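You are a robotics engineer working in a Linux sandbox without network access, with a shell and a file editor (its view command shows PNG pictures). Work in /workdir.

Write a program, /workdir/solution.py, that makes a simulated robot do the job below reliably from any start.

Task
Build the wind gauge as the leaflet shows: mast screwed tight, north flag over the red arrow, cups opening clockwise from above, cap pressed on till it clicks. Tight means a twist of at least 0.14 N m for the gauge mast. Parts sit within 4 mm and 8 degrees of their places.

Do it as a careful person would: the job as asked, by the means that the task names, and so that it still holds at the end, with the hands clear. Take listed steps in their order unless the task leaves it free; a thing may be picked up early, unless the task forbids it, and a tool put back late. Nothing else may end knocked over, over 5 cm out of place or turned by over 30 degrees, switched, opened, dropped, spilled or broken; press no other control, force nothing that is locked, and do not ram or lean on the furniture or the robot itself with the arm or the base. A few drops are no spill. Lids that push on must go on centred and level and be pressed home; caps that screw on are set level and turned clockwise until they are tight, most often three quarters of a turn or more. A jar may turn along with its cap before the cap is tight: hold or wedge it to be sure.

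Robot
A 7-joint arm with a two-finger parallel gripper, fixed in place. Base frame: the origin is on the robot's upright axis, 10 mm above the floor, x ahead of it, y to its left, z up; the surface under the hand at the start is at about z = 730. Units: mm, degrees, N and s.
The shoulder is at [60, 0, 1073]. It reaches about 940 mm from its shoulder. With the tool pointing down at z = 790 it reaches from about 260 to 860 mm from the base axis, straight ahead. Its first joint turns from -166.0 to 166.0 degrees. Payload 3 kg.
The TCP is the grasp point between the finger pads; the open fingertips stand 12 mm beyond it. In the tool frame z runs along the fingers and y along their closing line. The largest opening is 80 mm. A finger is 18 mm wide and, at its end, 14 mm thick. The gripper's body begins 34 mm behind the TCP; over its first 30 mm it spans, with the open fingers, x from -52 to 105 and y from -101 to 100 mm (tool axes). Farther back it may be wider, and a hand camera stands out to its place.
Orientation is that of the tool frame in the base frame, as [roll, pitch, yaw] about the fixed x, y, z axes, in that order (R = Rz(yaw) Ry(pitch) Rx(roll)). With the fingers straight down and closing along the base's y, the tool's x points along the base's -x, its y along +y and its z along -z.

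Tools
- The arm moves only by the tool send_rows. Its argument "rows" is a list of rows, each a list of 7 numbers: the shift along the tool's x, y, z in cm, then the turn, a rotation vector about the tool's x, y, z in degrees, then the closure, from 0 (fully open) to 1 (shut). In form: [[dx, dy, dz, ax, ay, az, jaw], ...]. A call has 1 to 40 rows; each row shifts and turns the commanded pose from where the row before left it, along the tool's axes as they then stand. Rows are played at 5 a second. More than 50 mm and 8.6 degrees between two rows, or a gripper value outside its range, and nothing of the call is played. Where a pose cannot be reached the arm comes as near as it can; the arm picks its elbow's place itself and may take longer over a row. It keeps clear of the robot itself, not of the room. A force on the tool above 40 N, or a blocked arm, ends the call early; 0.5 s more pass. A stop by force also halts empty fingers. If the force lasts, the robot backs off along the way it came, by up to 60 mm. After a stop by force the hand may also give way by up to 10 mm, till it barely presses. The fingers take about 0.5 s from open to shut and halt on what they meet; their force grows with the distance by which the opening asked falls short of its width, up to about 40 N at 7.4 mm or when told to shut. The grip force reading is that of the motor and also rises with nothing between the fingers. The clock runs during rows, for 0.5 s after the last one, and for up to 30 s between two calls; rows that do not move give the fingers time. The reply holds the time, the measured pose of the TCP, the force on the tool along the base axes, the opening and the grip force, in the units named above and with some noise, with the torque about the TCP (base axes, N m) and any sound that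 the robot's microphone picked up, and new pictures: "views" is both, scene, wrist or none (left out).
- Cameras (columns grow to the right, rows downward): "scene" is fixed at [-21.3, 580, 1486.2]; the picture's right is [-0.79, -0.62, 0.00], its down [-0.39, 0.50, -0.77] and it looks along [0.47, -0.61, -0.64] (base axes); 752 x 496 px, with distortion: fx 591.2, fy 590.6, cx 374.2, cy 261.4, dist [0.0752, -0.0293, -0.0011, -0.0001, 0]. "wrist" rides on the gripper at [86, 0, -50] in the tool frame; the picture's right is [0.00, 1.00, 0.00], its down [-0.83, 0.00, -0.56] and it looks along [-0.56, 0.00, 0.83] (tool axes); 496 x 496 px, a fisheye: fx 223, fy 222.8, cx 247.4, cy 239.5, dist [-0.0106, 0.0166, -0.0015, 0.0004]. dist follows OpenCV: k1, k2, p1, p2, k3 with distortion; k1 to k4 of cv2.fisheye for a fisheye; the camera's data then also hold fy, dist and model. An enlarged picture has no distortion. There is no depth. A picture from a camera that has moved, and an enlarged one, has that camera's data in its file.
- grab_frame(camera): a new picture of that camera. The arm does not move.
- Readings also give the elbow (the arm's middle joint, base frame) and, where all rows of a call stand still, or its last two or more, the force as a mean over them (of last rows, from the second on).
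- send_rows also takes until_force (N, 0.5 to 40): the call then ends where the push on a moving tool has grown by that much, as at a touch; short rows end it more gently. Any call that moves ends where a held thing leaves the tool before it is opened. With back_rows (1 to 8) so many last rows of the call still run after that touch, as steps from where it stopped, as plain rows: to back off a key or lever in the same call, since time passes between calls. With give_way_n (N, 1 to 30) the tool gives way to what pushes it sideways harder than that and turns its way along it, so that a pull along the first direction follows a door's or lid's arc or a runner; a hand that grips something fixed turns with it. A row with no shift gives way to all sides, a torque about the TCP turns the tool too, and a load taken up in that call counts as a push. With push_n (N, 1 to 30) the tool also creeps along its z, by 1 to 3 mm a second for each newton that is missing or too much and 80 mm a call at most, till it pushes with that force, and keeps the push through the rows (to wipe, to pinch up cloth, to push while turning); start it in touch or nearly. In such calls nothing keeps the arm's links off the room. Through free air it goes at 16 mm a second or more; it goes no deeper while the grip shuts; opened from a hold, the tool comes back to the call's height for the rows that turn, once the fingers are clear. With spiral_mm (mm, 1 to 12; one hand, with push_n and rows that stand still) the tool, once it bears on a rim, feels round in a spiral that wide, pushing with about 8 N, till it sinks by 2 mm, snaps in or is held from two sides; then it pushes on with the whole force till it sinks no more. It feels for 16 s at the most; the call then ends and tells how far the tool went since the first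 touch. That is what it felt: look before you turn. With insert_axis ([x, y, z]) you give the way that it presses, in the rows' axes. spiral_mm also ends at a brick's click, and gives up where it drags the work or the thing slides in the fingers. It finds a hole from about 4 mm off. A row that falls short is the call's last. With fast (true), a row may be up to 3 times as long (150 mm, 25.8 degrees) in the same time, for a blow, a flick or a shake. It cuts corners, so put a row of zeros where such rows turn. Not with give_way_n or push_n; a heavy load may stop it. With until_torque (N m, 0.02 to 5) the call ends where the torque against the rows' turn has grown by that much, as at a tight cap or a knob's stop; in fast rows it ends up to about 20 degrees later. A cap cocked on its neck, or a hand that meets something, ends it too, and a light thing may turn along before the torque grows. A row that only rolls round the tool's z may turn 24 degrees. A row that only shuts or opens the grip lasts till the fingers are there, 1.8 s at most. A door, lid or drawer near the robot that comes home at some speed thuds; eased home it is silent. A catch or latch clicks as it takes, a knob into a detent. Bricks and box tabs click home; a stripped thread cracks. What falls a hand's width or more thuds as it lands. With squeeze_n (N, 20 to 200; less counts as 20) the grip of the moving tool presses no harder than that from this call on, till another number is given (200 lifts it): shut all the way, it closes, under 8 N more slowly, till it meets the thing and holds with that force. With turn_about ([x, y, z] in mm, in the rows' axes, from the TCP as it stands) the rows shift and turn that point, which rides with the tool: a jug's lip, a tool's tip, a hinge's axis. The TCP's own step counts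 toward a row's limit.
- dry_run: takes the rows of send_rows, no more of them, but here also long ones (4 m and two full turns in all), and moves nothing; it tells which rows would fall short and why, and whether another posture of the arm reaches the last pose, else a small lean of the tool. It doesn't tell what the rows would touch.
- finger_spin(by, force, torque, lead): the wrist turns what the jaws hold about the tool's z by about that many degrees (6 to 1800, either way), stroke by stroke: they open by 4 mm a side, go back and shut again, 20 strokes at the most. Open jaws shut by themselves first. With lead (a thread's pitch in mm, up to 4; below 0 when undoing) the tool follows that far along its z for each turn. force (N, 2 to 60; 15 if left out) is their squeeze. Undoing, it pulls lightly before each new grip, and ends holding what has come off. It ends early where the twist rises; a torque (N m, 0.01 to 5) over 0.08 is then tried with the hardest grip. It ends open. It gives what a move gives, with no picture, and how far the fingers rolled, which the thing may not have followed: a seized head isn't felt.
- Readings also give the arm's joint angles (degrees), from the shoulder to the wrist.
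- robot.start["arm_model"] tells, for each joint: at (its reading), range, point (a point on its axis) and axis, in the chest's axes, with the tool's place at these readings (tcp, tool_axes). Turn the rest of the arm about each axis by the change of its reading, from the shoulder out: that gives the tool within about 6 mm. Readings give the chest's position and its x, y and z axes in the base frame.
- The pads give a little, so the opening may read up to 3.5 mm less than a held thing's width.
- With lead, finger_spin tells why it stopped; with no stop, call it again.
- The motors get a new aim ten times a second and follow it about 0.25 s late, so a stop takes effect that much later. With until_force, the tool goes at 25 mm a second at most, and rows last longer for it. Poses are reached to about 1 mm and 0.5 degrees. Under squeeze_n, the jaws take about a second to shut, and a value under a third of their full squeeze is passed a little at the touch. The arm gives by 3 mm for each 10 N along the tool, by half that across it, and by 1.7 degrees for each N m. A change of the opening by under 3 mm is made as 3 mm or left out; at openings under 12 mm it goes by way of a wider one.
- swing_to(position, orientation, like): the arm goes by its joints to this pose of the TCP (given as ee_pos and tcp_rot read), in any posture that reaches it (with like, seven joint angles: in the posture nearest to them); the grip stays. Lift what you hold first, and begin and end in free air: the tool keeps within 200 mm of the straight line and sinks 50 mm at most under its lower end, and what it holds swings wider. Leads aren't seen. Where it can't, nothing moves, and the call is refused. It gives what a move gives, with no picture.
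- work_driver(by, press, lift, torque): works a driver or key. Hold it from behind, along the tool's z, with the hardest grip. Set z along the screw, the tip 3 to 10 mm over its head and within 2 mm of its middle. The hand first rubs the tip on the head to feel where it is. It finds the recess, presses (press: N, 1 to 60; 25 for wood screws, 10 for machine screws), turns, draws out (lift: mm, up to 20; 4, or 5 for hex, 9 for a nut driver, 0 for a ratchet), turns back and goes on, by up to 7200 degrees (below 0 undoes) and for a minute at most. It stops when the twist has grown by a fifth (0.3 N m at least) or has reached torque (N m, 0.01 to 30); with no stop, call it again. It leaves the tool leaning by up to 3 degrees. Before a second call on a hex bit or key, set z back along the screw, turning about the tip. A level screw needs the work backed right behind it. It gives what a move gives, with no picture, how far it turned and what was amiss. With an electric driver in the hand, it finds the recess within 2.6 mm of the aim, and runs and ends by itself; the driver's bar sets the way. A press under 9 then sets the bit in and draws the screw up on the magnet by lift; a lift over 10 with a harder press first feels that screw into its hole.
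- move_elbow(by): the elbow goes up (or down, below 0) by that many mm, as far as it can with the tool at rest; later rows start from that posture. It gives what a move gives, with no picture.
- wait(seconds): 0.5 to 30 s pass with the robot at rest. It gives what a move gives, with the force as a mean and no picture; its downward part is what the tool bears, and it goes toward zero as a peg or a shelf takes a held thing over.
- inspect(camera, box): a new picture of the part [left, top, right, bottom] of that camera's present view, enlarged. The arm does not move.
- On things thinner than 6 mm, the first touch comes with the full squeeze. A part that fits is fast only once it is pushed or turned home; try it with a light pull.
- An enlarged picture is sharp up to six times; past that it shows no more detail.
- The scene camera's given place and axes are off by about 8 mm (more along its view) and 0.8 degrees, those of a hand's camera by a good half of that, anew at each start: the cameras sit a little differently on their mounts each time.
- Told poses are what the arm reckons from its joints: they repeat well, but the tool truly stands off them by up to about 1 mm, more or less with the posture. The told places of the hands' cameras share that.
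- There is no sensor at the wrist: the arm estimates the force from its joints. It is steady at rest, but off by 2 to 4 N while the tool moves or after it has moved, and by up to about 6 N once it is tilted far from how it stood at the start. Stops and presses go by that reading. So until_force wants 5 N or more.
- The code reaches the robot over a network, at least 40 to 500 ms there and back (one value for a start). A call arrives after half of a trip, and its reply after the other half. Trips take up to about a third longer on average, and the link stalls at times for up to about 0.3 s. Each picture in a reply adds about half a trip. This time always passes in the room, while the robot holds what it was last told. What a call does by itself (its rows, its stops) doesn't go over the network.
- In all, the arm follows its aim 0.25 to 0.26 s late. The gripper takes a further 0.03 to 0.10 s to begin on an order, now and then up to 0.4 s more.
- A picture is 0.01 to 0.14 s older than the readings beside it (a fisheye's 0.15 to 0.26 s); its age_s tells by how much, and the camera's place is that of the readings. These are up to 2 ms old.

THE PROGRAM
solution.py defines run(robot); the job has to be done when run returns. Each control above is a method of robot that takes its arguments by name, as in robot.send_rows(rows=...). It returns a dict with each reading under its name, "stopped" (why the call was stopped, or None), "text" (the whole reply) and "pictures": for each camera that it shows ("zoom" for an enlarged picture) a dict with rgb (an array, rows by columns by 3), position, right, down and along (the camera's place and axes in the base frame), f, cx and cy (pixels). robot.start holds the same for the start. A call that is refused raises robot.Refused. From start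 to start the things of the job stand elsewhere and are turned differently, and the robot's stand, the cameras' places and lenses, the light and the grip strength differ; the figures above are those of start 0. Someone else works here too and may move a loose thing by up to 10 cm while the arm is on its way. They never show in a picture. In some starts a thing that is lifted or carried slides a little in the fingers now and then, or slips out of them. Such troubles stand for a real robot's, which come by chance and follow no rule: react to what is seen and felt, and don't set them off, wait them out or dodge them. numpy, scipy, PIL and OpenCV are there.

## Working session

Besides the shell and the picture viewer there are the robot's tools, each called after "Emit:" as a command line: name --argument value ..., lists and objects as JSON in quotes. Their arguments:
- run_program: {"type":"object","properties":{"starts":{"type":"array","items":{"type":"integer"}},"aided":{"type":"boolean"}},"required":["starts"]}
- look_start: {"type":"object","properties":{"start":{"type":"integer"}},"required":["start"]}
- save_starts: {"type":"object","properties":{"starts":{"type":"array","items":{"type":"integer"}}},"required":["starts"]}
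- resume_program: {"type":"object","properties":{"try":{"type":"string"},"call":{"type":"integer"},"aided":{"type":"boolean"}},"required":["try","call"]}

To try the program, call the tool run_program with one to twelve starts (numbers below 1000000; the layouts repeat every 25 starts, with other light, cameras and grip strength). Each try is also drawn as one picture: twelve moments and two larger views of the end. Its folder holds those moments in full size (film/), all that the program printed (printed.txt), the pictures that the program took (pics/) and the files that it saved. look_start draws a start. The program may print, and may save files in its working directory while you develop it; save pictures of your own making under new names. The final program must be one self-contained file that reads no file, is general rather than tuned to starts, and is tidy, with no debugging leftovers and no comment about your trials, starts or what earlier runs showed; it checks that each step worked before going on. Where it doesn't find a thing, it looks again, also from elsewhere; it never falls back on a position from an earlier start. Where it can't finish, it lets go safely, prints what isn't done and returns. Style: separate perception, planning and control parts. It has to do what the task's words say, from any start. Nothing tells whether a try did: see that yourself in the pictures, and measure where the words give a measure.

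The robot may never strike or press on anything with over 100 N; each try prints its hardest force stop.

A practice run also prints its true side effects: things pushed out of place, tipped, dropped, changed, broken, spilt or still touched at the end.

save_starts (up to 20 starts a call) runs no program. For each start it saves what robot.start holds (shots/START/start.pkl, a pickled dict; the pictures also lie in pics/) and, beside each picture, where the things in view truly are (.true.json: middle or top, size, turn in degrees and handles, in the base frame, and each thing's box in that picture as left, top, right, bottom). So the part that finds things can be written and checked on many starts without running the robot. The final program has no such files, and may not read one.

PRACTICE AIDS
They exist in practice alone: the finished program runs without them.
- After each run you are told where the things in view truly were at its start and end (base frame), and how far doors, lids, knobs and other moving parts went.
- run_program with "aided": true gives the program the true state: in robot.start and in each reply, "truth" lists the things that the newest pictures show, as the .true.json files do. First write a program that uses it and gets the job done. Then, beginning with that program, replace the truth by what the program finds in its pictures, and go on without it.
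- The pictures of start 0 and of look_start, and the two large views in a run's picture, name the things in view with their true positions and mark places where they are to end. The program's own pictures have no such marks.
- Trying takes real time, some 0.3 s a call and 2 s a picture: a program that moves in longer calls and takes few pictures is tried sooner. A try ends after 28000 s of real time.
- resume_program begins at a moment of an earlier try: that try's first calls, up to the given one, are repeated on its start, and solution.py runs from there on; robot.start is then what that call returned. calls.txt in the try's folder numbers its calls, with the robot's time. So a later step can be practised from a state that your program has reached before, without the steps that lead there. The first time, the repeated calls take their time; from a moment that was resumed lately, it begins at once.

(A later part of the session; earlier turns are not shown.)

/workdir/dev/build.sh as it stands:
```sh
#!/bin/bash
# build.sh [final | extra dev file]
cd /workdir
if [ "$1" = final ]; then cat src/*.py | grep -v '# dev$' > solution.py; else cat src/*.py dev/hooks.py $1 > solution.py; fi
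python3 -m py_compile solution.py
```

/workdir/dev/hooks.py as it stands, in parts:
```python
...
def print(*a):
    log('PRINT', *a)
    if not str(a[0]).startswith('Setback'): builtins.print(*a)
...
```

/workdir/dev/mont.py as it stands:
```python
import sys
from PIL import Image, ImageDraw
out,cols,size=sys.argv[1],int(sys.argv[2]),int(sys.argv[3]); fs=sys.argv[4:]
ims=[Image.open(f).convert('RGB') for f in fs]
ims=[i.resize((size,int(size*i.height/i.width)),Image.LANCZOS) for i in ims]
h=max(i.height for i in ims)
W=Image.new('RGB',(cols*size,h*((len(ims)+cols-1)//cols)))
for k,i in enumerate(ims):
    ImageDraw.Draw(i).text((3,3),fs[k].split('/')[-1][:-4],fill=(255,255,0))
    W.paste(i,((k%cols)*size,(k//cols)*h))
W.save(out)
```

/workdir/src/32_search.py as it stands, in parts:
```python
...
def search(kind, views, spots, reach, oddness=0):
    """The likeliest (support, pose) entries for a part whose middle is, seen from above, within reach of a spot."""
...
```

Emit:
run_program --starts '[194,220,175,173,174,177,182,156,158,171,155,160]'

```text
start 194: the program ran to its end; ended at 2637 s after 1309 calls; force stops 0; side effects: none; picture: runs/034_start194/film.png
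truly, at the start (base frame, mm): compass cross middle [150.0, 717.0, 758.0], turned 4.0 degrees; north flag middle [540.0, 222.0, 756.0], turned 159.0 degrees; east flag middle [581.0, 453.0, 756.0], turned 22.0 degrees; south flag middle [800.0, 256.0, 768.0], turned -169.0 degrees; west flag middle [610.0, 109.0, 756.0], turned -115.0 degrees; brass bearing middle [132.0, 456.0, 756.0], turned -127.0 degrees; vane boom middle [31.0, 575.0, 760.0], turned -68.0 degrees; spacer sleeve middle [286.0, 434.0, 780.0], turned 10.0 degrees; three-armed rotor middle [293.0, 623.0, 760.0], turned -41.0 degrees; vane tail middle [483.0, 219.0, 782.0], turned -41.0 degrees; vane pointer middle [568.0, 146.0, 779.0], turned -41.0 degrees; wind cup middle [554.0, 361.0, 762.0], turned -151.0 degrees; wind cup middle [719.0, 177.0, 762.0], turned -35.0 degrees; wind cup middle [651.0, 357.0, 762.0], turned -78.0 degrees; gauge mast middle [379.0, 302.0, 833.0], turned -41.0 degrees; mast cap middle [347.0, 330.0, 761.0], turned 47.0 degrees
truly, at the end (base frame, mm): compass cross middle [401.0, 481.0, 808.0], turned -132.0 degrees; north flag middle [456.0, 430.0, 828.0], turned 138.0 degrees; east flag middle [350.0, 425.0, 828.0], turned 47.0 degrees; south flag middle [346.0, 531.0, 828.0], turned -43.0 degrees; west flag middle [451.0, 536.0, 828.0], turned 46.0 degrees; brass bearing middle [400.0, 481.0, 868.0], turned -174.0 degrees; vane boom middle [401.0, 480.0, 882.0], turned 133.0 degrees; spacer sleeve middle [401.0, 480.0, 920.0], turned -26.0 degrees; three-armed rotor middle [384.0, 483.0, 958.0], turned 81.0 degrees; vane tail middle [460.0, 416.0, 904.0], turned -47.0 degrees; vane pointer middle [346.0, 539.0, 901.0], turned 133.0 degrees; wind cup middle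 [347.0, 647.0, 765.0], turned 175.0 degrees; wind cup middle [338.0, 557.0, 762.0], turned 114.0 degrees; wind cup middle [602.0, 436.0, 768.0], turned 93.0 degrees; gauge mast middle [401.0, 480.0, 897.0], turned 44.0 degrees; mast cap middle [347.0, 330.0, 761.0], turned 47.0 degrees
Setback: the hand met something on its way out.
Setback: the hand has no way to take the wind cup.
Setback: the hand has no way to take the wind cup.
Setback: the hand has no way to take the wind cup.
Setback: the hand has no way to take the wind cup.
Setback: the hand has no way to take the wind cup.
Setback: the hand has no way to take the wind cup.
Setback: the hand has no way to take the wind cup.
Setback: the hand has no way to take the wind cup.
Setback: the hand has no way to take the wind cup.
Setback: the hand has no way to take the wind cup.
Setback: the hand has no way to take the wind cup.
Setback: the hand has no way to take the wind cup.
Setback: the hand has no way to take the wind cup.
Setback: the hand has no way to take the wind cup.
Setback: the hand has no way to take the wind cup.
Not done: wind cup, mast cap.

start 220: the program ran to its end; ended at 2399 s after 1386 calls; force stops 0; side effects: none; picture: runs/034_start220/film.png
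truly, at the start (base frame, mm): compass cross middle [282.0, 823.0, 760.0], turned -126.0 degrees; north flag middle [663.0, 57.0, 758.0], turned -147.0 degrees; east flag middle [584.0, 381.0, 758.0], turned 132.0 degrees; south flag middle [679.0, 162.0, 758.0], turned 20.0 degrees; west flag middle [842.0, 262.0, 758.0], turned 85.0 degrees; brass bearing middle [307.0, 468.0, 758.0], turned -164.0 degrees; vane boom middle [217.0, 597.0, 762.0], turned -154.0 degrees; spacer sleeve middle [561.0, 267.0, 782.0], turned -46.0 degrees; three-armed rotor middle [467.0, 631.0, 762.0], turned -49.0 degrees; vane tail middle [600.0, 204.0, 785.0], turned -49.0 degrees; vane pointer middle [674.0, 120.0, 781.0], turned -49.0 degrees; wind cup middle [737.0, 390.0, 766.0], turned -76.0 degrees; wind cup middle [652.0, 219.0, 764.0], turned -106.0 degrees; wind cup middle [737.0, 62.0, 764.0], turned -66.0 degrees; gauge mast middle [509.0, 300.0, 835.0], turned -49.0 degrees; mast cap middle [453.0, 361.0, 763.0], turned 73.0 degrees
truly, at the end (base frame, mm): compass cross middle [558.0, 475.0, 810.0], turned -139.0 degrees; north flag middle [608.0, 418.0, 830.0], turned 131.0 degrees; east flag middle [501.0, 426.0, 830.0], turned 41.0 degrees; south flag middle [510.0, 532.0, 830.0], turned -50.0 degrees; west flag middle [615.0, 524.0, 830.0], turned -139.0 degrees; brass bearing middle [558.0, 475.0, 870.0], turned 95.0 degrees; vane boom middle [559.0, 475.0, 884.0], turned 134.0 degrees; spacer sleeve middle [558.0, 475.0, 922.0], turned -24.0 degrees; three-armed rotor middle [542.0, 479.0, 960.0], turned 76.0 degrees; vane tail middle [620.0, 412.0, 906.0], turned -46.0 degrees; vane pointer middle [503.0, 532.0, 903.0], turned 134.0 degrees; wind cup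 middle [605.0, 528.0, 992.0], turned 46.0 degrees; wind cup middle [490.0, 491.0, 992.0], turned 166.0 degrees; wind cup middle [579.0, 408.0, 992.0], turned -75.0 degrees; gauge mast middle [558.0, 475.0, 899.0], turned 120.0 degrees; mast cap middle [558.0, 475.0, 981.0], turned 102.0 degrees
The wind gauge is built.

start 175: the program ran to its end; ended at 2355 s after 1271 calls; force stops 1, the hardest at 48 N; side effects: none; picture: runs/034_start175/film.png
truly, at the start (base frame, mm): compass cross middle [588.0, 295.0, 754.0], turned -108.0 degrees; north flag middle [653.0, -422.0, 752.0], turned -90.0 degrees; east flag middle [704.0, -104.0, 757.0], turned -85.0 degrees; south flag middle [537.0, -362.0, 752.0], turned -87.0 degrees; west flag middle [728.0, -367.0, 773.0], turned -110.0 degrees; brass bearing middle [497.0, 101.0, 752.0], turned -166.0 degrees; vane boom middle [395.0, 215.0, 756.0], turned -27.0 degrees; spacer sleeve middle [503.0, -13.0, 776.0], turned -120.0 degrees; three-armed rotor middle [618.0, 81.0, 756.0], turned -85.0 degrees; vane tail middle [469.0, -340.0, 778.0], turned -85.0 degrees; vane pointer middle [478.0, -452.0, 775.0], turned -85.0 degrees; wind cup middle [689.0, -247.0, 758.0], turned -176.0 degrees; wind cup middle [520.0, -483.0, 758.0], turned -73.0 degrees; wind cup middle [761.0, -466.0, 762.0], turned -81.0 degrees; gauge mast middle [453.0, -208.0, 829.0], turned -85.0 degrees; mast cap middle [396.0, 73.0, 757.0], turned -127.0 degrees
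truly, at the end (base frame, mm): compass cross middle [594.0, -99.0, 804.0], turned -176.0 degrees; north flag middle [599.0, -174.0, 824.0], turned 94.0 degrees; east flag middle [519.0, -105.0, 824.0], turned 4.0 degrees; south flag middle [588.0, -24.0, 824.0], turned 95.0 degrees; west flag middle [668.0, -93.0, 824.0], turned -175.0 degrees; brass bearing middle [594.0, -99.0, 864.0], turned 166.0 degrees; vane boom middle [594.0, -99.0, 878.0], turned -85.0 degrees; spacer sleeve middle [594.0, -99.0, 916.0], turned -169.0 degrees; three-armed rotor middle [610.0, -97.0, 954.0], turned -83.0 degrees; vane tail middle [601.0, -186.0, 900.0], turned -85.0 degrees; vane pointer middle [587.0, -19.0, 897.0], turned 95.0 degrees; wind cup middle [567.0, -164.0, 986.0], turned -113.0 degrees; wind cup middle [663.0, -90.0, 986.0], turned 7.0 degrees; wind cup middle [551.0, -44.0, 986.0], turned 127.0 degrees; gauge mast middle [594.0, -99.0, 893.0], turned 85.0 degrees; mast cap middle [594.0, -99.0, 975.0], turned 54.0 degrees
The wind gauge is built.

start 173: the program ran to its end; ended at 2645 s after 1456 calls; force stops 0; side effects: none; picture: runs/034_start173/film.png
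truly, at the start (base frame, mm): compass cross middle [270.0, 680.0, 762.0], turned -3.0 degrees; north flag middle [681.0, -58.0, 760.0], turned 47.0 degrees; east flag middle [642.0, 313.0, 760.0], turned -41.0 degrees; south flag middle [801.0, -7.0, 760.0], turned 129.0 degrees; west flag middle [773.0, 221.0, 760.0], turned -52.0 degrees; brass bearing middle [347.0, 352.0, 760.0], turned 169.0 degrees; vane boom middle [187.0, 517.0, 764.0], turned -59.0 degrees; spacer sleeve middle [502.0, 432.0, 784.0], turned 32.0 degrees; three-armed rotor middle [430.0, 553.0, 764.0], turned 40.0 degrees; vane tail middle [619.0, 89.0, 787.0], turned -46.0 degrees; vane pointer middle [697.0, 9.0, 783.0], turned -46.0 degrees; wind cup middle [453.0, 229.0, 766.0], turned -32.0 degrees; wind cup middle [939.0, 70.0, 757.0], turned -64.0 degrees; wind cup middle [702.0, 100.0, 766.0], turned -118.0 degrees; gauge mast middle [523.0, 181.0, 837.0], turned -46.0 degrees; mast cap middle [366.0, 286.0, 765.0], turned -174.0 degrees
truly, at the end (base frame, mm): compass cross middle [563.0, 359.0, 812.0], turned 42.0 degrees; north flag middle [613.0, 303.0, 832.0], turned -47.0 degrees; east flag middle [507.0, 309.0, 832.0], turned 42.0 degrees; south flag middle [512.0, 415.0, 832.0], turned -48.0 degrees; west flag middle [618.0, 409.0, 832.0], turned 42.0 degrees; brass bearing middle [563.0, 359.0, 872.0], turned 100.0 degrees; vane boom middle [563.0, 359.0, 886.0], turned -48.0 degrees; spacer sleeve middle [563.0, 359.0, 924.0], turned 113.0 degrees; three-armed rotor middle [574.0, 372.0, 962.0], turned -43.0 degrees; vane tail middle [622.0, 294.0, 909.0], turned -48.0 degrees; vane pointer middle [509.0, 418.0, 905.0], turned 132.0 degrees; wind cup middle [494.0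, 372.0, 994.0], turned 167.0 degrees; wind cup middle [584.0, 292.0, 994.0], turned -73.0 degrees; wind cup middle [608.0, 412.0, 994.0], turned 47.0 degrees; gauge mast middle [562.0, 359.0, 901.0], turned -58.0 degrees; mast cap middle [562.0, 359.0, 983.0], turned -80.0 degrees
The wind gauge is built.

start 174: the program ran to its end; ended at 2419 s after 1294 calls; force stops 1, the hardest at 40 N; side effects: none; picture: runs/034_start174/film.png
truly, at the start (base frame, mm): compass cross middle [235.0, 659.0, 762.0], turned -61.0 degrees; north flag middle [656.0, -41.0, 761.0], turned -47.0 degrees; east flag middle [582.0, 249.0, 761.0], turned 74.0 degrees; south flag middle [531.0, 53.0, 761.0], turned 35.0 degrees; west flag middle [830.0, 94.0, 761.0], turned -97.0 degrees; brass bearing middle [343.0, 461.0, 760.0], turned 47.0 degrees; vane boom middle [128.0, 547.0, 764.0], turned 141.0 degrees; spacer sleeve middle [562.0, 295.0, 784.0], turned -72.0 degrees; three-armed rotor middle [418.0, 522.0, 764.0], turned -48.0 degrees; vane tail middle [557.0, 97.0, 787.0], turned -48.0 degrees; vane pointer middle [632.0, 14.0, 784.0], turned -48.0 degrees; wind cup middle [409.0, 252.0, 766.0], turned 115.0 degrees; wind cup middle [832.0, 201.0, 781.0], turned -38.0 degrees; wind cup middle [702.0, 142.0, 766.0], turned -134.0 degrees; gauge mast middle [464.0, 193.0, 837.0], turned -48.0 degrees; mast cap middle [295.0, 365.0, 765.0], turned 96.0 degrees
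truly, at the end (base frame, mm): compass cross middle [508.0, 369.0, 812.0], turned -139.0 degrees; north flag middle [557.0, 312.0, 833.0], turned -50.0 degrees; east flag middle [451.0, 321.0, 833.0], turned 40.0 degrees; south flag middle [459.0, 426.0, 833.0], turned 131.0 degrees; west flag middle [565.0, 418.0, 833.0], turned 41.0 degrees; brass bearing middle [508.0, 369.0, 872.0], turned -15.0 degrees; vane boom middle [508.0, 369.0, 886.0], turned -49.0 degrees; spacer sleeve middle [508.0, 369.0, 924.0], turned 122.0 degrees; three-armed rotor middle [521.0, 382.0, 962.0], turned -46.0 degrees; vane tail middle [566.0, 303.0, 909.0], turned -49.0 degrees; vane pointer middle [455.0, 429.0, 906.0], turned 131.0 degrees; wind cup middle [557.0, 421.0, 994.0], turned 44.0 degrees; wind cup middle [526.0, 302.0, 994.0], turned -76.0 degrees; wind cup middle [440.0, 386.0, 994.0], turned 164.0 degrees; gauge mast middle [508.0, 369.0, 901.0], turned 64.0 degrees; mast cap middle [508.0, 369.0, 984.0], turned 71.0 degrees
Setback: the south flag has not come up with the hand.
The wind gauge is built.

start 177: the program ran to its end; ended at 2657 s after 1548 calls; force stops 0; side effects: none; picture: runs/034_start177/film.png
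truly, at the start (base frame, mm): compass cross middle [152.0, 759.0, 747.0], turned -22.0 degrees; north flag middle [868.0, 338.0, 750.0], turned 140.0 degrees; east flag middle [569.0, 422.0, 745.0], turned -128.0 degrees; south flag middle [780.0, 285.0, 745.0], turned 145.0 degrees; west flag middle [645.0, 278.0, 745.0], turned -178.0 degrees; brass bearing middle [299.0, 437.0, 745.0], turned -147.0 degrees; vane boom middle [142.0, 599.0, 749.0], turned -39.0 degrees; spacer sleeve middle [504.0, 619.0, 769.0], turned -150.0 degrees; three-armed rotor middle [362.0, 656.0, 749.0], turned -39.0 degrees; vane tail middle [565.0, 258.0, 771.0], turned -39.0 degrees; vane pointer middle [652.0, 188.0, 768.0], turned -39.0 degrees; wind cup middle [476.0, 275.0, 751.0], turned 54.0 degrees; wind cup middle [698.0, 411.0, 751.0], turned 163.0 degrees; wind cup middle [801.0, 173.0, 742.0], turned 139.0 degrees; gauge mast middle [458.0, 338.0, 822.0], turned -39.0 degrees; mast cap middle [395.0, 356.0, 750.0], turned 175.0 degrees
truly, at the end (base frame, mm): compass cross middle [475.0, 518.0, 797.0], turned -40.0 degrees; north flag middle [532.0, 470.0, 817.0], turned -40.0 degrees; east flag middle [427.0, 461.0, 817.0], turned 49.0 degrees; south flag middle [418.0, 567.0, 817.0], turned -40.0 degrees; west flag middle [524.0, 576.0, 817.0], turned -130.0 degrees; brass bearing middle [476.0, 518.0, 857.0], turned 114.0 degrees; vane boom middle [475.0, 518.0, 871.0], turned -41.0 degrees; spacer sleeve middle [475.0, 518.0, 909.0], turned -102.0 degrees; three-armed rotor middle [482.0, 503.0, 947.0], turned -155.0 degrees; vane tail middle [542.0, 461.0, 893.0], turned -41.0 degrees; vane pointer middle [414.0, 571.0, 890.0], turned 140.0 degrees; wind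 cup middle [507.0, 456.0, 979.0], turned -65.0 degrees; wind cup middle [405.0, 522.0, 979.0], turned 175.0 degrees; wind cup middle [515.0, 576.0, 979.0], turned 55.0 degrees; gauge mast middle [475.0, 518.0, 886.0], turned 16.0 degrees; mast cap middle [475.0, 518.0, 968.0], turned -2.0 degrees
Setback: the jaws missed the north flag.
Setback: the mast cap is no longer where it lay.
The wind gauge is built.

start 182: the program ran to its end; ended at 2406 s after 1216 calls; force stops 0; side effects: none; picture: runs/034_start182/film.png
truly, at the start (base frame, mm): compass cross middle [382.0, 661.0, 755.0], turned -6.0 degrees; north flag middle [947.0, 116.0, 774.0], turned -35.0 degrees; east flag middle [525.0, 268.0, 753.0], turned 14.0 degrees; south flag middle [583.0, 73.0, 753.0], turned -46.0 degrees; west flag middle [804.0, 241.0, 753.0], turned -37.0 degrees; brass bearing middle [379.0, 375.0, 753.0], turned -13.0 degrees; vane boom middle [225.0, 580.0, 757.0], turned 120.0 degrees; spacer sleeve middle [624.0, 285.0, 777.0], turned 74.0 degrees; three-armed rotor middle [506.0, 543.0, 757.0], turned -51.0 degrees; vane tail middle [621.0, 111.0, 780.0], turned -51.0 degrees; vane pointer middle [692.0, 24.0, 777.0], turned -51.0 degrees; wind cup middle [816.0, 337.0, 756.0], turned -58.0 degrees; wind cup middle [666.0, -18.0, 759.0], turned -77.0 degrees; wind cup middle [898.0, 76.0, 759.0], turned -74.0 degrees; gauge mast middle [533.0, 211.0, 830.0], turned -51.0 degrees; mast cap middle [452.0, 256.0, 758.0], turned 52.0 degrees
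truly, at the end (base frame, mm): compass cross middle [587.0, 383.0, 805.0], turned -143.0 degrees; north flag middle [633.0, 323.0, 826.0], turned 127.0 degrees; east flag middle [528.0, 338.0, 826.0], turned 37.0 degrees; south flag middle [543.0, 443.0, 826.0], turned 127.0 degrees; west flag middle [647.0, 428.0, 826.0], turned -143.0 degrees; brass bearing middle [588.0, 383.0, 865.0], turned -87.0 degrees; vane boom middle [588.0, 383.0, 879.0], turned 129.0 degrees; spacer sleeve middle [587.0, 382.0, 917.0], turned 7.0 degrees; three-armed rotor middle [600.0, 394.0, 955.0], turned -49.0 degrees; vane tail middle [643.0, 314.0, 902.0], turned -51.0 degrees; vane pointer middle [538.0, 446.0, 899.0], turned 129.0 degrees; wind cup middle [638.0, 431.0, 987.0], turned 41.0 degrees; wind cup middle [521.0, 402.0, 987.0], turned 160.0 degrees; wind cup middle [602.0, 314.0, 987.0], turned -79.0 degrees; gauge mast middle [587.0, 382.0, 894.0], turned 67.0 degrees; mast cap middle [587.0, 383.0, 976.0], turned 72.0 degrees
The wind gauge is built.

start 156: the program ran to its end; ended at 2264 s after 1323 calls; force stops 1, the hardest at 40 N; side effects: none; picture: runs/034_start156/film.png
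truly, at the start (base frame, mm): compass cross middle [209.0, 737.0, 758.0], turned -170.0 degrees; north flag middle [769.0, 94.0, 756.0], turned 47.0 degrees; east flag middle [633.0, 436.0, 757.0], turned -9.0 degrees; south flag middle [563.0, 126.0, 757.0], turned -92.0 degrees; west flag middle [625.0, 64.0, 757.0], turned -3.0 degrees; brass bearing middle [357.0, 361.0, 756.0], turned -45.0 degrees; vane boom middle [185.0, 560.0, 760.0], turned -45.0 degrees; spacer sleeve middle [524.0, 639.0, 771.0], turned 101.0 degrees; three-armed rotor middle [399.0, 588.0, 760.0], turned -143.0 degrees; vane tail middle [572.0, 178.0, 783.0], turned -45.0 degrees; vane pointer middle [651.0, 99.0, 780.0], turned -45.0 degrees; wind cup middle [658.0, 336.0, 762.0], turned 149.0 degrees; wind cup middle [740.0, 214.0, 762.0], turned -153.0 degrees; wind cup middle [717.0, 62.0, 762.0], turned -8.0 degrees; gauge mast middle [473.0, 268.0, 834.0], turned -45.0 degrees; mast cap middle [308.0, 406.0, 761.0], turned 58.0 degrees
truly, at the end (base frame, mm): compass cross middle [509.0, 444.0, 808.0], turned 132.0 degrees; north flag middle [560.0, 389.0, 829.0], turned 132.0 degrees; east flag middle [454.0, 393.0, 829.0], turned 42.0 degrees; south flag middle [459.0, 499.0, 829.0], turned -48.0 degrees; west flag middle [564.0, 494.0, 829.0], turned 42.0 degrees; brass bearing middle [509.0, 444.0, 868.0], turned -153.0 degrees; vane boom middle [509.0, 444.0, 882.0], turned -47.0 degrees; spacer sleeve middle [509.0, 444.0, 920.0], turned -94.0 degrees; three-armed rotor middle [492.0, 448.0, 958.0], turned 77.0 degrees; vane tail middle [569.0, 379.0, 905.0], turned -47.0 degrees; vane pointer middle [454.0, 502.0, 902.0], turned 133.0 degrees; wind cup middle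 [530.0, 377.0, 991.0], turned -73.0 degrees; wind cup middle [555.0, 497.0, 991.0], turned 47.0 degrees; wind cup middle [441.0, 457.0, 991.0], turned 167.0 degrees; gauge mast middle [509.0, 444.0, 898.0], turned 35.0 degrees; mast cap middle [509.0, 444.0, 980.0], turned 175.0 degrees
Setback: the fingers met something above the north flag.
The wind gauge is built.

start 158: the program ran to its end; ended at 2436 s after 1294 calls; force stops 0; side effects: none; picture: runs/034_start158/film.png
truly, at the start (base frame, mm): compass cross middle [166.0, 715.0, 748.0], turned 154.0 degrees; north flag middle [678.0, 234.0, 747.0], turned -176.0 degrees; east flag middle [544.0, 497.0, 768.0], turned 88.0 degrees; south flag middle [616.0, 280.0, 747.0], turned 50.0 degrees; west flag middle [704.0, 108.0, 745.0], turned 46.0 degrees; brass bearing middle [306.0, 347.0, 746.0], turned 23.0 degrees; vane boom middle [68.0, 621.0, 750.0], turned 136.0 degrees; spacer sleeve middle [514.0, 591.0, 761.0], turned 119.0 degrees; three-armed rotor middle [340.0, 604.0, 750.0], turned -45.0 degrees; vane tail middle [499.0, 187.0, 773.0], turned -45.0 degrees; vane pointer middle [579.0, 107.0, 770.0], turned -45.0 degrees; wind cup middle [575.0, 325.0, 752.0], turned -44.0 degrees; wind cup middle [722.0, 45.0, 743.0], turned -99.0 degrees; wind cup middle [724.0, 177.0, 752.0], turned -175.0 degrees; gauge mast middle [402.0, 277.0, 824.0], turned -45.0 degrees; mast cap middle [242.0, 442.0, 751.0], turned 30.0 degrees
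truly, at the end (base frame, mm): compass cross middle [438.0, 454.0, 798.0], turned -136.0 degrees; north flag middle [490.0, 401.0, 819.0], turned 134.0 degrees; east flag middle [384.0, 402.0, 819.0], turned 44.0 degrees; south flag middle [386.0, 508.0, 819.0], turned -46.0 degrees; west flag middle [492.0, 506.0, 819.0], turned -136.0 degrees; brass bearing middle [438.0, 454.0, 858.0], turned -64.0 degrees; vane boom middle [437.0, 455.0, 872.0], turned 135.0 degrees; spacer sleeve middle [438.0, 455.0, 910.0], turned 127.0 degrees; three-armed rotor middle [442.0, 438.0, 948.0], turned -165.0 degrees; vane tail middle [500.0, 393.0, 895.0], turned -45.0 degrees; vane pointer middle [381.0, 512.0, 892.0], turned 135.0 degrees; wind cup middle [459.0, 388.0, 981.0], turned -75.0 degrees; wind cup middle [486.0, 505.0, 980.0], turned 45.0 degrees; wind cup middle [369.0, 469.0, 981.0], turned 165.0 degrees; gauge mast middle [438.0, 454.0, 888.0], turned 159.0 degrees; mast cap middle [438.0, 454.0, 970.0], turned 10.0 degrees
Setback: a swing was stopped.
The wind gauge is built.

start 171: the program ran to its end; ended at 3167 s after 1408 calls; force stops 0; side effects: none; picture: runs/034_start171/film.png
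truly, at the start (base frame, mm): compass cross middle [252.0, 700.0, 758.0], turned 109.0 degrees; north flag middle [699.0, 246.0, 756.0], turned 53.0 degrees; east flag middle [538.0, 467.0, 761.0], turned 130.0 degrees; south flag middle [479.0, 54.0, 756.0], turned 30.0 degrees; west flag middle [539.0, 3.0, 756.0], turned -44.0 degrees; brass bearing middle [342.0, 294.0, 756.0], turned -166.0 degrees; vane boom middle [154.0, 548.0, 760.0], turned -52.0 degrees; spacer sleeve middle [294.0, 427.0, 780.0], turned -140.0 degrees; three-armed rotor middle [380.0, 556.0, 760.0], turned -52.0 degrees; vane tail middle [491.0, 123.0, 782.0], turned -52.0 degrees; vane pointer middle [561.0, 35.0, 779.0], turned -52.0 degrees; wind cup middle [637.0, 315.0, 765.0], turned 40.0 degrees; wind cup middle [587.0, 78.0, 762.0], turned -71.0 degrees; wind cup middle [706.0, -11.0, 753.0], turned -43.0 degrees; gauge mast middle [404.0, 224.0, 833.0], turned -52.0 degrees; mast cap middle [239.0, 486.0, 761.0], turned 93.0 degrees
truly, at the end (base frame, mm): compass cross middle [460.0, 394.0, 808.0], turned 37.0 degrees; north flag middle [506.0, 334.0, 828.0], turned 126.0 degrees; east flag middle [400.0, 348.0, 828.0], turned -142.0 degrees; south flag middle [415.0, 453.0, 828.0], turned -53.0 degrees; west flag middle [520.0, 439.0, 828.0], turned 37.0 degrees; brass bearing middle [460.0, 394.0, 868.0], turned 178.0 degrees; vane boom middle [460.0, 394.0, 882.0], turned -52.0 degrees; spacer sleeve middle [460.0, 394.0, 920.0], turned 138.0 degrees; three-armed rotor middle [471.0, 407.0, 958.0], turned -39.0 degrees; vane tail middle [514.0, 324.0, 904.0], turned -52.0 degrees; vane pointer middle [411.0, 456.0, 901.0], turned 129.0 degrees; wind cup middle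 [391.0, 403.0, 990.0], turned 171.0 degrees; wind cup middle [488.0, 329.0, 990.0], turned -69.0 degrees; wind cup middle [503.0, 449.0, 990.0], turned 51.0 degrees; gauge mast middle [460.0, 394.0, 897.0], turned -36.0 degrees; mast cap middle [460.0, 394.0, 979.0], turned 80.0 degrees
Setback: the north flag has not come up with the hand.
The wind gauge is built.

start 155: the program ran to its end; ended at 2414 s after 1362 calls; force stops 0; side effects: none; picture: runs/034_start155/film.png
truly, at the start (base frame, mm): compass cross middle [179.0, 659.0, 754.0], turned 158.0 degrees; north flag middle [778.0, 72.0, 752.0], turned 87.0 degrees; east flag middle [414.0, 286.0, 752.0], turned 119.0 degrees; south flag middle [671.0, 120.0, 752.0], turned -23.0 degrees; west flag middle [767.0, 241.0, 752.0], turned -7.0 degrees; brass bearing middle [242.0, 392.0, 752.0], turned -45.0 degrees; vane boom middle [73.0, 526.0, 756.0], turned -58.0 degrees; spacer sleeve middle [362.0, 340.0, 776.0], turned 154.0 degrees; three-armed rotor middle [385.0, 533.0, 756.0], turned -42.0 degrees; vane tail middle [569.0, 126.0, 778.0], turned -42.0 degrees; vane pointer middle [653.0, 51.0, 775.0], turned -42.0 degrees; wind cup middle [671.0, 366.0, 766.0], turned 58.0 degrees; wind cup middle [707.0, -16.0, 758.0], turned 160.0 degrees; wind cup middle [842.0, 195.0, 760.0], turned 12.0 degrees; gauge mast middle [466.0, 210.0, 829.0], turned -42.0 degrees; mast cap middle [341.0, 302.0, 757.0], turned 22.0 degrees
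truly, at the end (base frame, mm): compass cross middle [490.0, 390.0, 804.0], turned 47.0 degrees; north flag middle [546.0, 339.0, 824.0], turned -43.0 degrees; east flag middle [440.0, 335.0, 824.0], turned 47.0 degrees; south flag middle [435.0, 441.0, 824.0], turned 137.0 degrees; west flag middle [541.0, 445.0, 824.0], turned 47.0 degrees; brass bearing middle [490.0, 390.0, 864.0], turned -67.0 degrees; vane boom middle [490.0, 390.0, 878.0], turned -42.0 degrees; spacer sleeve middle [490.0, 390.0, 916.0], turned 173.0 degrees; three-armed rotor middle [501.0, 403.0, 954.0], turned -40.0 degrees; vane tail middle [556.0, 332.0, 900.0], turned -42.0 degrees; vane pointer middle [430.0, 443.0, 897.0], turned 139.0 degrees; wind cup middle [421.0, 399.0, 986.0], turned 170.0 degrees; wind cup middle [534.0, 444.0, 986.0], turned 50.0 degrees; wind cup middle [516.0, 324.0, 986.0], turned -70.0 degrees; gauge mast middle [490.0, 390.0, 893.0], turned -61.0 degrees; mast cap middle [490.0, 390.0, 975.0], turned 21.0 degrees
Setback: the fingers met something above the vane boom.
The wind gauge is built.

start 160: the program ran to its end; ended at 2449 s after 1434 calls; force stops 0; side effects: none; picture: runs/034_start160/film.png
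truly, at the start (base frame, mm): compass cross middle [184.0, 679.0, 754.0], turned 167.0 degrees; north flag middle [694.0, -1.0, 753.0], turned -139.0 degrees; east flag middle [469.0, 169.0, 753.0], turned 156.0 degrees; south flag middle [643.0, 35.0, 753.0], turned 144.0 degrees; west flag middle [567.0, 60.0, 753.0], turned -162.0 degrees; brass bearing middle [342.0, 178.0, 752.0], turned -12.0 degrees; vane boom middle [83.0, 496.0, 756.0], turned -99.0 degrees; spacer sleeve middle [312.0, 317.0, 776.0], turned -142.0 degrees; three-armed rotor middle [369.0, 501.0, 756.0], turned -48.0 degrees; vane tail middle [503.0, 75.0, 779.0], turned -48.0 degrees; vane pointer middle [578.0, -9.0, 776.0], turned -48.0 degrees; wind cup middle [592.0, 225.0, 758.0], turned -117.0 degrees; wind cup middle [591.0, -105.0, 758.0], turned 20.0 degrees; wind cup middle [563.0, 121.0, 758.0], turned 169.0 degrees; gauge mast middle [411.0, 171.0, 830.0], turned -48.0 degrees; mast cap middle [301.0, 238.0, 757.0], turned -76.0 degrees
truly, at the end (base frame, mm): compass cross middle [456.0, 347.0, 804.0], turned -50.0 degrees; north flag middle [504.0, 290.0, 825.0], turned -50.0 degrees; east flag middle [399.0, 299.0, 825.0], turned 40.0 degrees; south flag middle [408.0, 405.0, 825.0], turned 130.0 degrees; west flag middle [514.0, 396.0, 825.0], turned 40.0 degrees; brass bearing middle [457.0, 348.0, 864.0], turned 168.0 degrees; vane boom middle [456.0, 348.0, 878.0], turned 132.0 degrees; spacer sleeve middle [456.0, 347.0, 916.0], turned 45.0 degrees; three-armed rotor middle [439.0, 351.0, 954.0], turned 78.0 degrees; vane tail middle [516.0, 283.0, 901.0], turned -48.0 degrees; vane pointer middle [402.0, 406.0, 898.0], turned 133.0 degrees; wind cup middle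 [479.0, 281.0, 987.0], turned -72.0 degrees; wind cup middle [503.0, 399.0, 987.0], turned 46.0 degrees; wind cup middle [388.0, 361.0, 987.0], turned 166.0 degrees; gauge mast middle [456.0, 347.0, 894.0], turned -25.0 degrees; mast cap middle [456.0, 347.0, 976.0], turned -121.0 degrees
Setback: the three-armed rotor is no longer where it lay.
Setback: the arm has no way to a pose.
The wind gauge is built.
```

View /workdir/runs/034_start194/film.png

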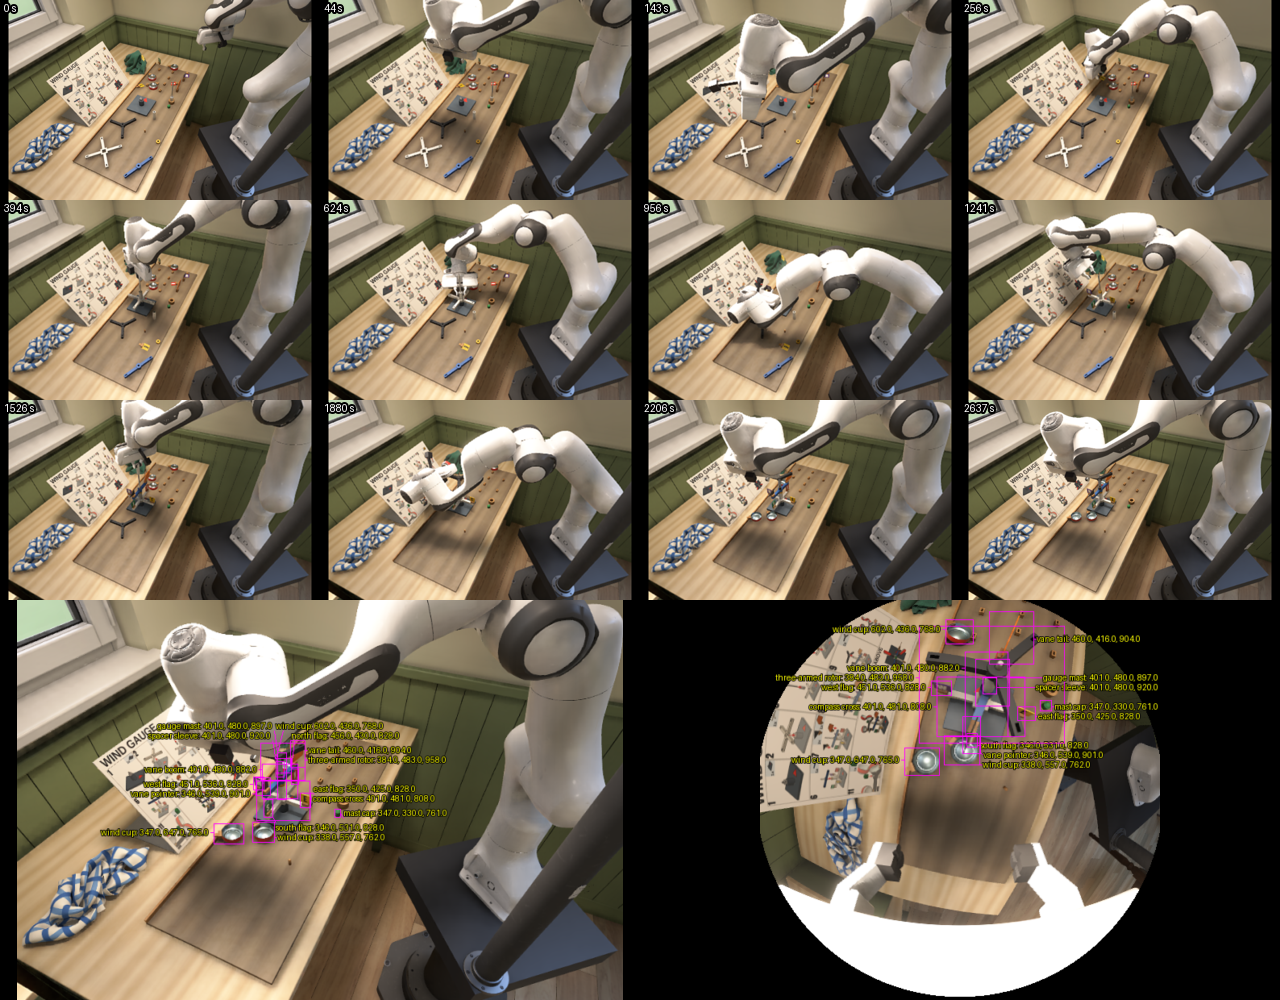

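```bash
cd /workdir; P=runs/034_start194/pics; L=$(ls $P/*_zoom.png | sed 's/.*\///; s/_.*//' | sort -n | awk '$1>=860 && $1<=1080' | head -50); echo $L; python3 dev/mont.py /tmp/m1.jpg 10 160 $(for n in $L; do echo $P/${n}_zoom.png; done)
```

```text
860 863 866 869 872 875 878 884 890 896 910 913 916 919 922 925 928 931 937 943 949 961 964 967 970 973 976 979 982 987 993 999 1000 1007 1008 1016 1019 1022 1025 1028 1031 1037 1043 1056 1059 1062 1065 1070 1076
```

View /tmp/m1.jpg

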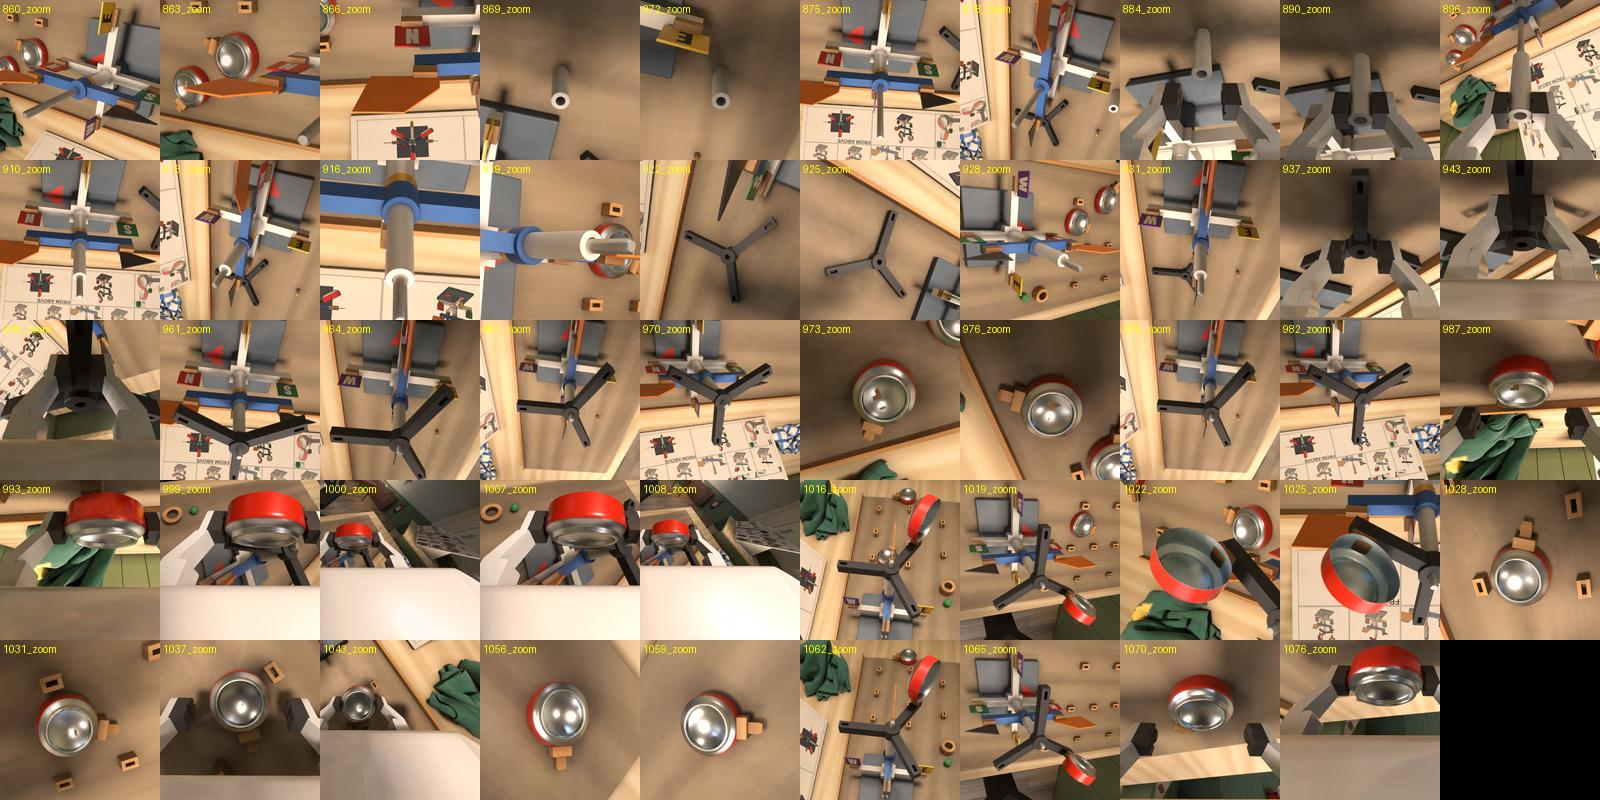

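```bash
cd /workdir && P=runs/034_start194/pics; L=$(ls $P/*_zoom.png | sed 's/.*\///; s/_.*//' | sort -n | awk '$1>1076' | head -28); python3 dev/mont.py /tmp/m1.jpg 7 228 $(for n in $L; do echo $P/${n}_zoom.png; done); sed -n '1095,1180p' runs/034_start194/calls.txt | cut -c1-60 | tr '\n' ';'; ls runs/034_start194 runs/034_start194/film
```

```text
1095 1993.7 s inspect;1096 1997.8 s inspect;1097 2004.3 s send_rows;1098 2005.3 s send_rows;1099 2006.3 s send_rows;1100 2010.1 s send_rows;1101 2011.2 s wait;1102 2011.3 s inspect;1103 2014.9 s inspect;1104 2016.6 s send_rows;1105 2017.8 s wait;1106 2017.9 s inspect;1107 2021.3 s inspect;1108 2022.5 s send_rows;1109 2023.5 s send_rows;1110 2024.5 s send_rows;1111 2028.3 s send_rows;1112 2029.4 s wait;1113 2029.5 s inspect;1114 2033.7 s inspect;1115 2035.2 s send_rows;1116 2036.3 s wait;1117 2036.4 s inspect;1118 2040.6 s inspect;1119 2042.0 s send_rows;1120 2043.0 s send_rows;1121 2044.0 s send_rows;1122 2048.0 s send_rows;1123 2049.1 s wait;1124 2049.2 s inspect;1125 2053.5 s inspect;1126 2055.1 s send_rows;1127 2055.9 s send_rows;1128 2057.5 s send_rows;1129 2058.5 s send_rows;1130 2059.9 s swing_to;1131 2061.0 s wait;1132 2061.1 s inspect;1133 2064.5 s swing_to;1134 2065.6 s wait;1135 2065.7 s inspect;1136 2068.5 s swing_to;1137 2069.6 s wait;1138 2069.7 s inspect;1139 2073.4 s swing_to;1140 2074.5 s wait;1141 2074.6 s inspect;1142 2076.3 s swing_to;1143 2077.4 s wait;1144 2077.5 s inspect;1145 2079.9 s swing_to;1146 2082.0 s swing_to;1147 2083.1 s wait;1148 2083.2 s inspect;1149 2085.9 s swing_to;1150 2087.0 s wait;1151 2087.1 s inspect;1152 2090.2 s swing_to;1153 2091.3 s wait;1154 2091.4 s inspect;1155 2099.1 s swing_to;1156 2100.2 s wait;1157 2100.3 s inspect;1158 2106.1 s wait;1159 2107.9 s swing_to;1160 2109.1 s wait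;1161 2109.2 s inspect;1162 2111.7 s swing_to;1163 2113.9 s swing_to;1164 2115.0 s wait;1165 2115.1 s inspect;1166 2139.6 s swing_to;1167 2140.7 s wait;1168 2140.8 s inspect;1169 2145.8 s wait;1170 2147.6 s swing_to;1171 2148.7 s wait;1172 2148.8 s inspect;1173 2153.6 s swing_to;1174 2154.7 s wait;1175 2154.8 s inspect;1176 2169.2 s swing_to;1177 2170.3 s wait;1178 2170.4 s inspect;1179 2175.4 s wait;1180 2178.6 s swing_to;runs/034_start194:
calls.txt
film
film.png
pics
printed.txt
solution.py

runs/034_start194/film:
00_0s.png
01_44s.png
02_143s.png
03_256s.png
04_394s.png
05_624s.png
06_956s.png
07_1241s.png
08_1526s.png
09_1880s.png
10_2206s.png
11_2637s.png
```

View /tmp/m1.jpg

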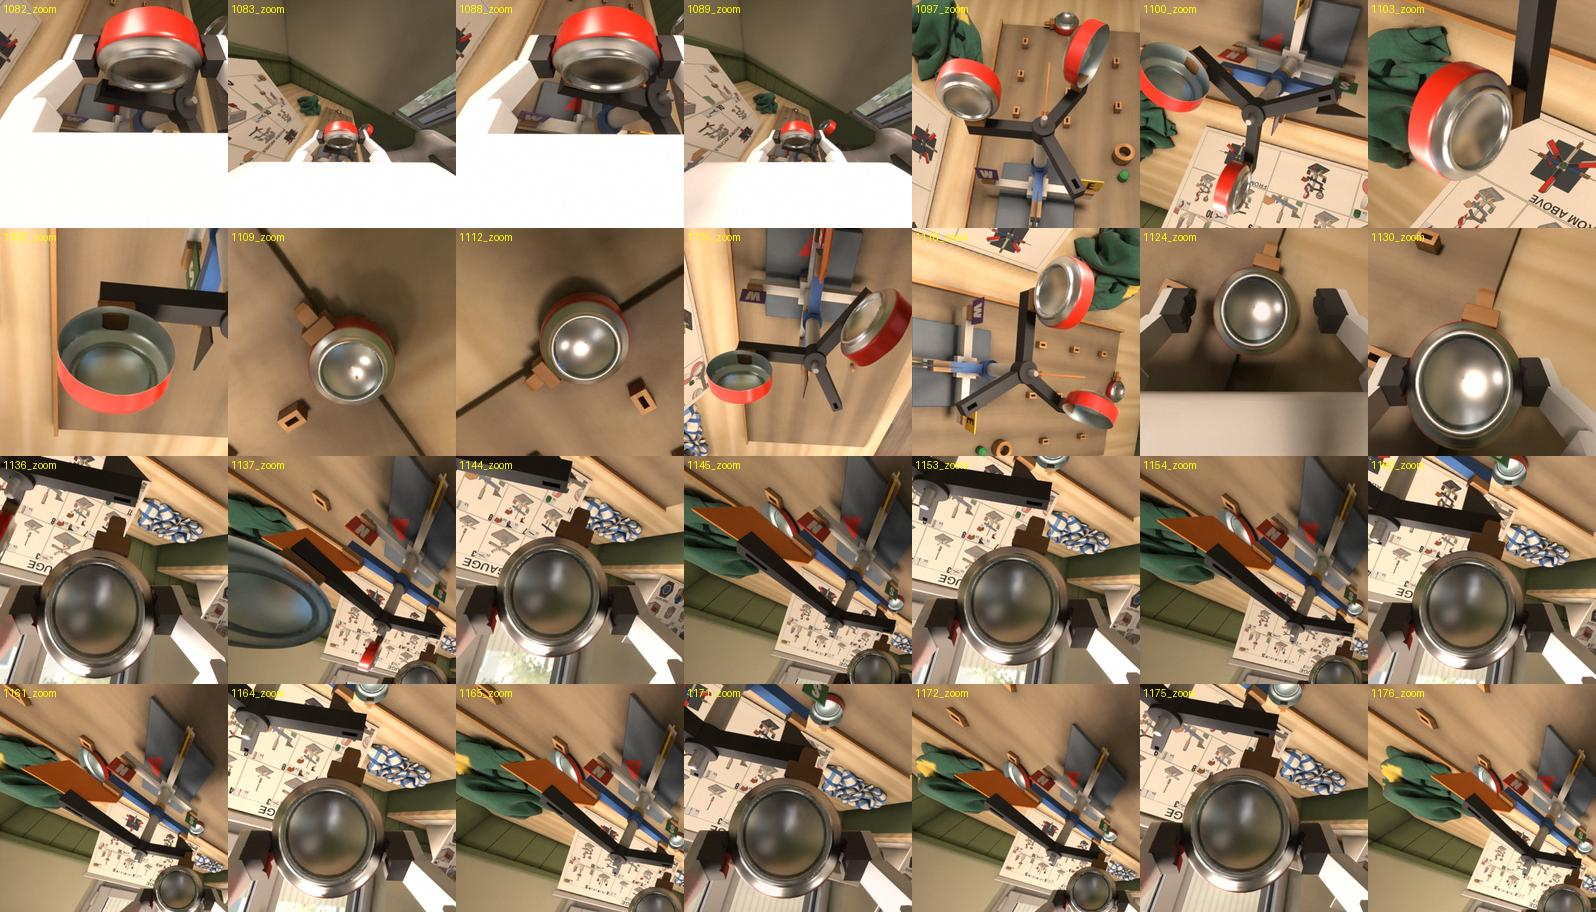

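```bash
cd /workdir && cat dev/probes.py; python3 dev/probes.py 'cup -> three' 030 031 | cut -c1-330 | head -80
```

```text
import re,glob,sys,numpy as np
from scipy.spatial.transform import Rotation
for d in [d for r in sys.argv[2:] for d in sorted(glob.glob(f'/workdir/runs/{r}_start*'))]:
    io=open(d+'/io.txt').read().split('\n');g=lambda c,k:np.array(re.search(k+r': \[(.*?)\]',io[c-1]).group(1).split(','),float)
    cur=[];name=''
    def flush(final):
        if len(cur)>=2 and re.search(sys.argv[1],name):
            R=Rotation.from_euler('xyz',g(cur[0][0],'tcp_rot'),degrees=True).as_matrix();y=R[:2,1]/np.linalg.norm(R[:2,1]);x=np.array([-y[1],y[0]])
            ref=g(final or cur[0][0],'ee_pos')
            print(d[-11:],name,cur[0][0],'OK' if final else 'FAIL',' '.join('(%.1f %.1f|%.1f)'%((g(c,'ee_pos')-ref)[:2]@x,(g(c,'ee_pos')-ref)[:2]@y,s) for c,s in cur))
        cur.clear()
    for l in open(d+'/log.txt'):
        w=l.split();c=int(w[0])
        if w[2]=='PLAN': flush(None);name=w[4]
        if w[2]=='enter': cur.append((c,-float(w[5].strip(']'))))
        if w[2]=='home': flush(c)
```

```bash
cd /workdir && cat > /tmp/pr.py <<'E'
import re,glob,sys,numpy as np
n=0;first=0
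for d in [d for r in sys.argv[1:] for d in sorted(glob.glob(f'/workdir/runs/{r}_start*'))]:
    io=open(d+'/io.txt').read().split('\n')
    cur=[];name=''
    def flush():
        global n,first
        if 'cup -> three' in name and cur:
            n+=1;first+=len(cur)==1
            if len(cur)>1: print(d[-3:],re.search(r'[-+]\d+>[-+]\d+',name)[0],' '.join(cur[:7]),len(cur))
        cur.clear()
    for l in open(d+'/log.txt'):
        w=l.split();c=int(w[0])
        if w[2]=='PLAN': flush();name=l
        if w[2]=='enter':
            v=re.findall(r'\[(.*?)\]',l);cur.append(('%d:'%c if not cur else '')+'%.1f%s/%.0f'%(-float(v[0].split()[2]),'s'*('None' not in l),np.linalg.norm(np.array(v[1].split(),float))))
    flush()
print(n,first)
E
python3 /tmp/pr.py 030 031; grep -n "def seat_goals" -B2 -A22 src/44_planner.py
```

```text
102 -10>+81 1097:3.6s/5 11.2/2 2
103 +60>-28 1142:8.4/8 6.1s/2 5.2s/5 5.3s/6 4.9s/4 3.9s/4 12.0/2 7
123 -5>+83 1468:7.1s/7 5.8s/7 5.4s/7 5.3s/5 5.8s/7 5.8s/7 5.4s/7 13
123 +30>-70 1602:6.4s/3 5.5s/4 5.5s/5 12.2/2 4
104 -5>+83 967:5.6s/8 11.7/7 2
106 +25>-63 1029:5.8s/5 5.1s/5 4.6s/3 4.8s/5 12.7/4 5
106 +40>-50 1119:12.3/4 11.7/5 2
110 -20>+80 1016:5.3s/5 5.1s/7 6.0s/6 5.8s/7 5.8s/6 5.3s/6 5.3s/7 13
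111 -20>+74 1055:7.3s/4 7.1s/3 7.0s/3 7.0s/3 7.0s/3 7.7s/3 7.5s/4 13
112 +5>-82 1078:4.3s/4 13.3/3 2
148 -10>+79 1409:4.3s/5 13.2/5 2
149 +25>-64 1081:4.8s/5 4.2s/6 3.4s/4 3.2s/5 3.4s/6 3.5s/4 3.3s/5 13
75 63
191-
192-
193:def seat_goals(kind, seats, cost=0.0):
194-    return [Goal(seat.pose @ shift(z=drop) @ twin, seat.depth - drop + HEADROOM, cost + drop / 20, seat)
195-            for seat in seats for twin in kind.twins() for drop in seat.drops]
196-
197-
198-def parking_goals(poses, costs=itertools.repeat(0.0)):
199-    """A part that lay askew may have to be let go a little above the tray."""
200-    return [Goal(shift(z=drop) @ T, 20, cost + drop / 3)
201-            for T, cost in zip(poses, costs) for drop in (0.6, 2, 4, 7, 11)]
202-
203-
204-def bite(points):
205-    """How far inside the pads' outline these points of the tool frame lie."""
206-    return np.minimum(9 - np.abs(points[:, 0]), np.minimum(points[:, 2] + 5.3, FINGERTIP - points[:, 2]))
207-
208-
209-class Planner:
210-    """Chooses grips that suit both ends of a transfer."""
211-    LEANS = range(-80, 81, 5)
212-
213-    def __init__(self, router):
214-        self.router, self.kinematics, self.world = router, router.kinematics, router.world
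215-        self.shunned = []
```

```bash
cd /workdir && dev/build.sh && echo ok
```

```text
ok
```

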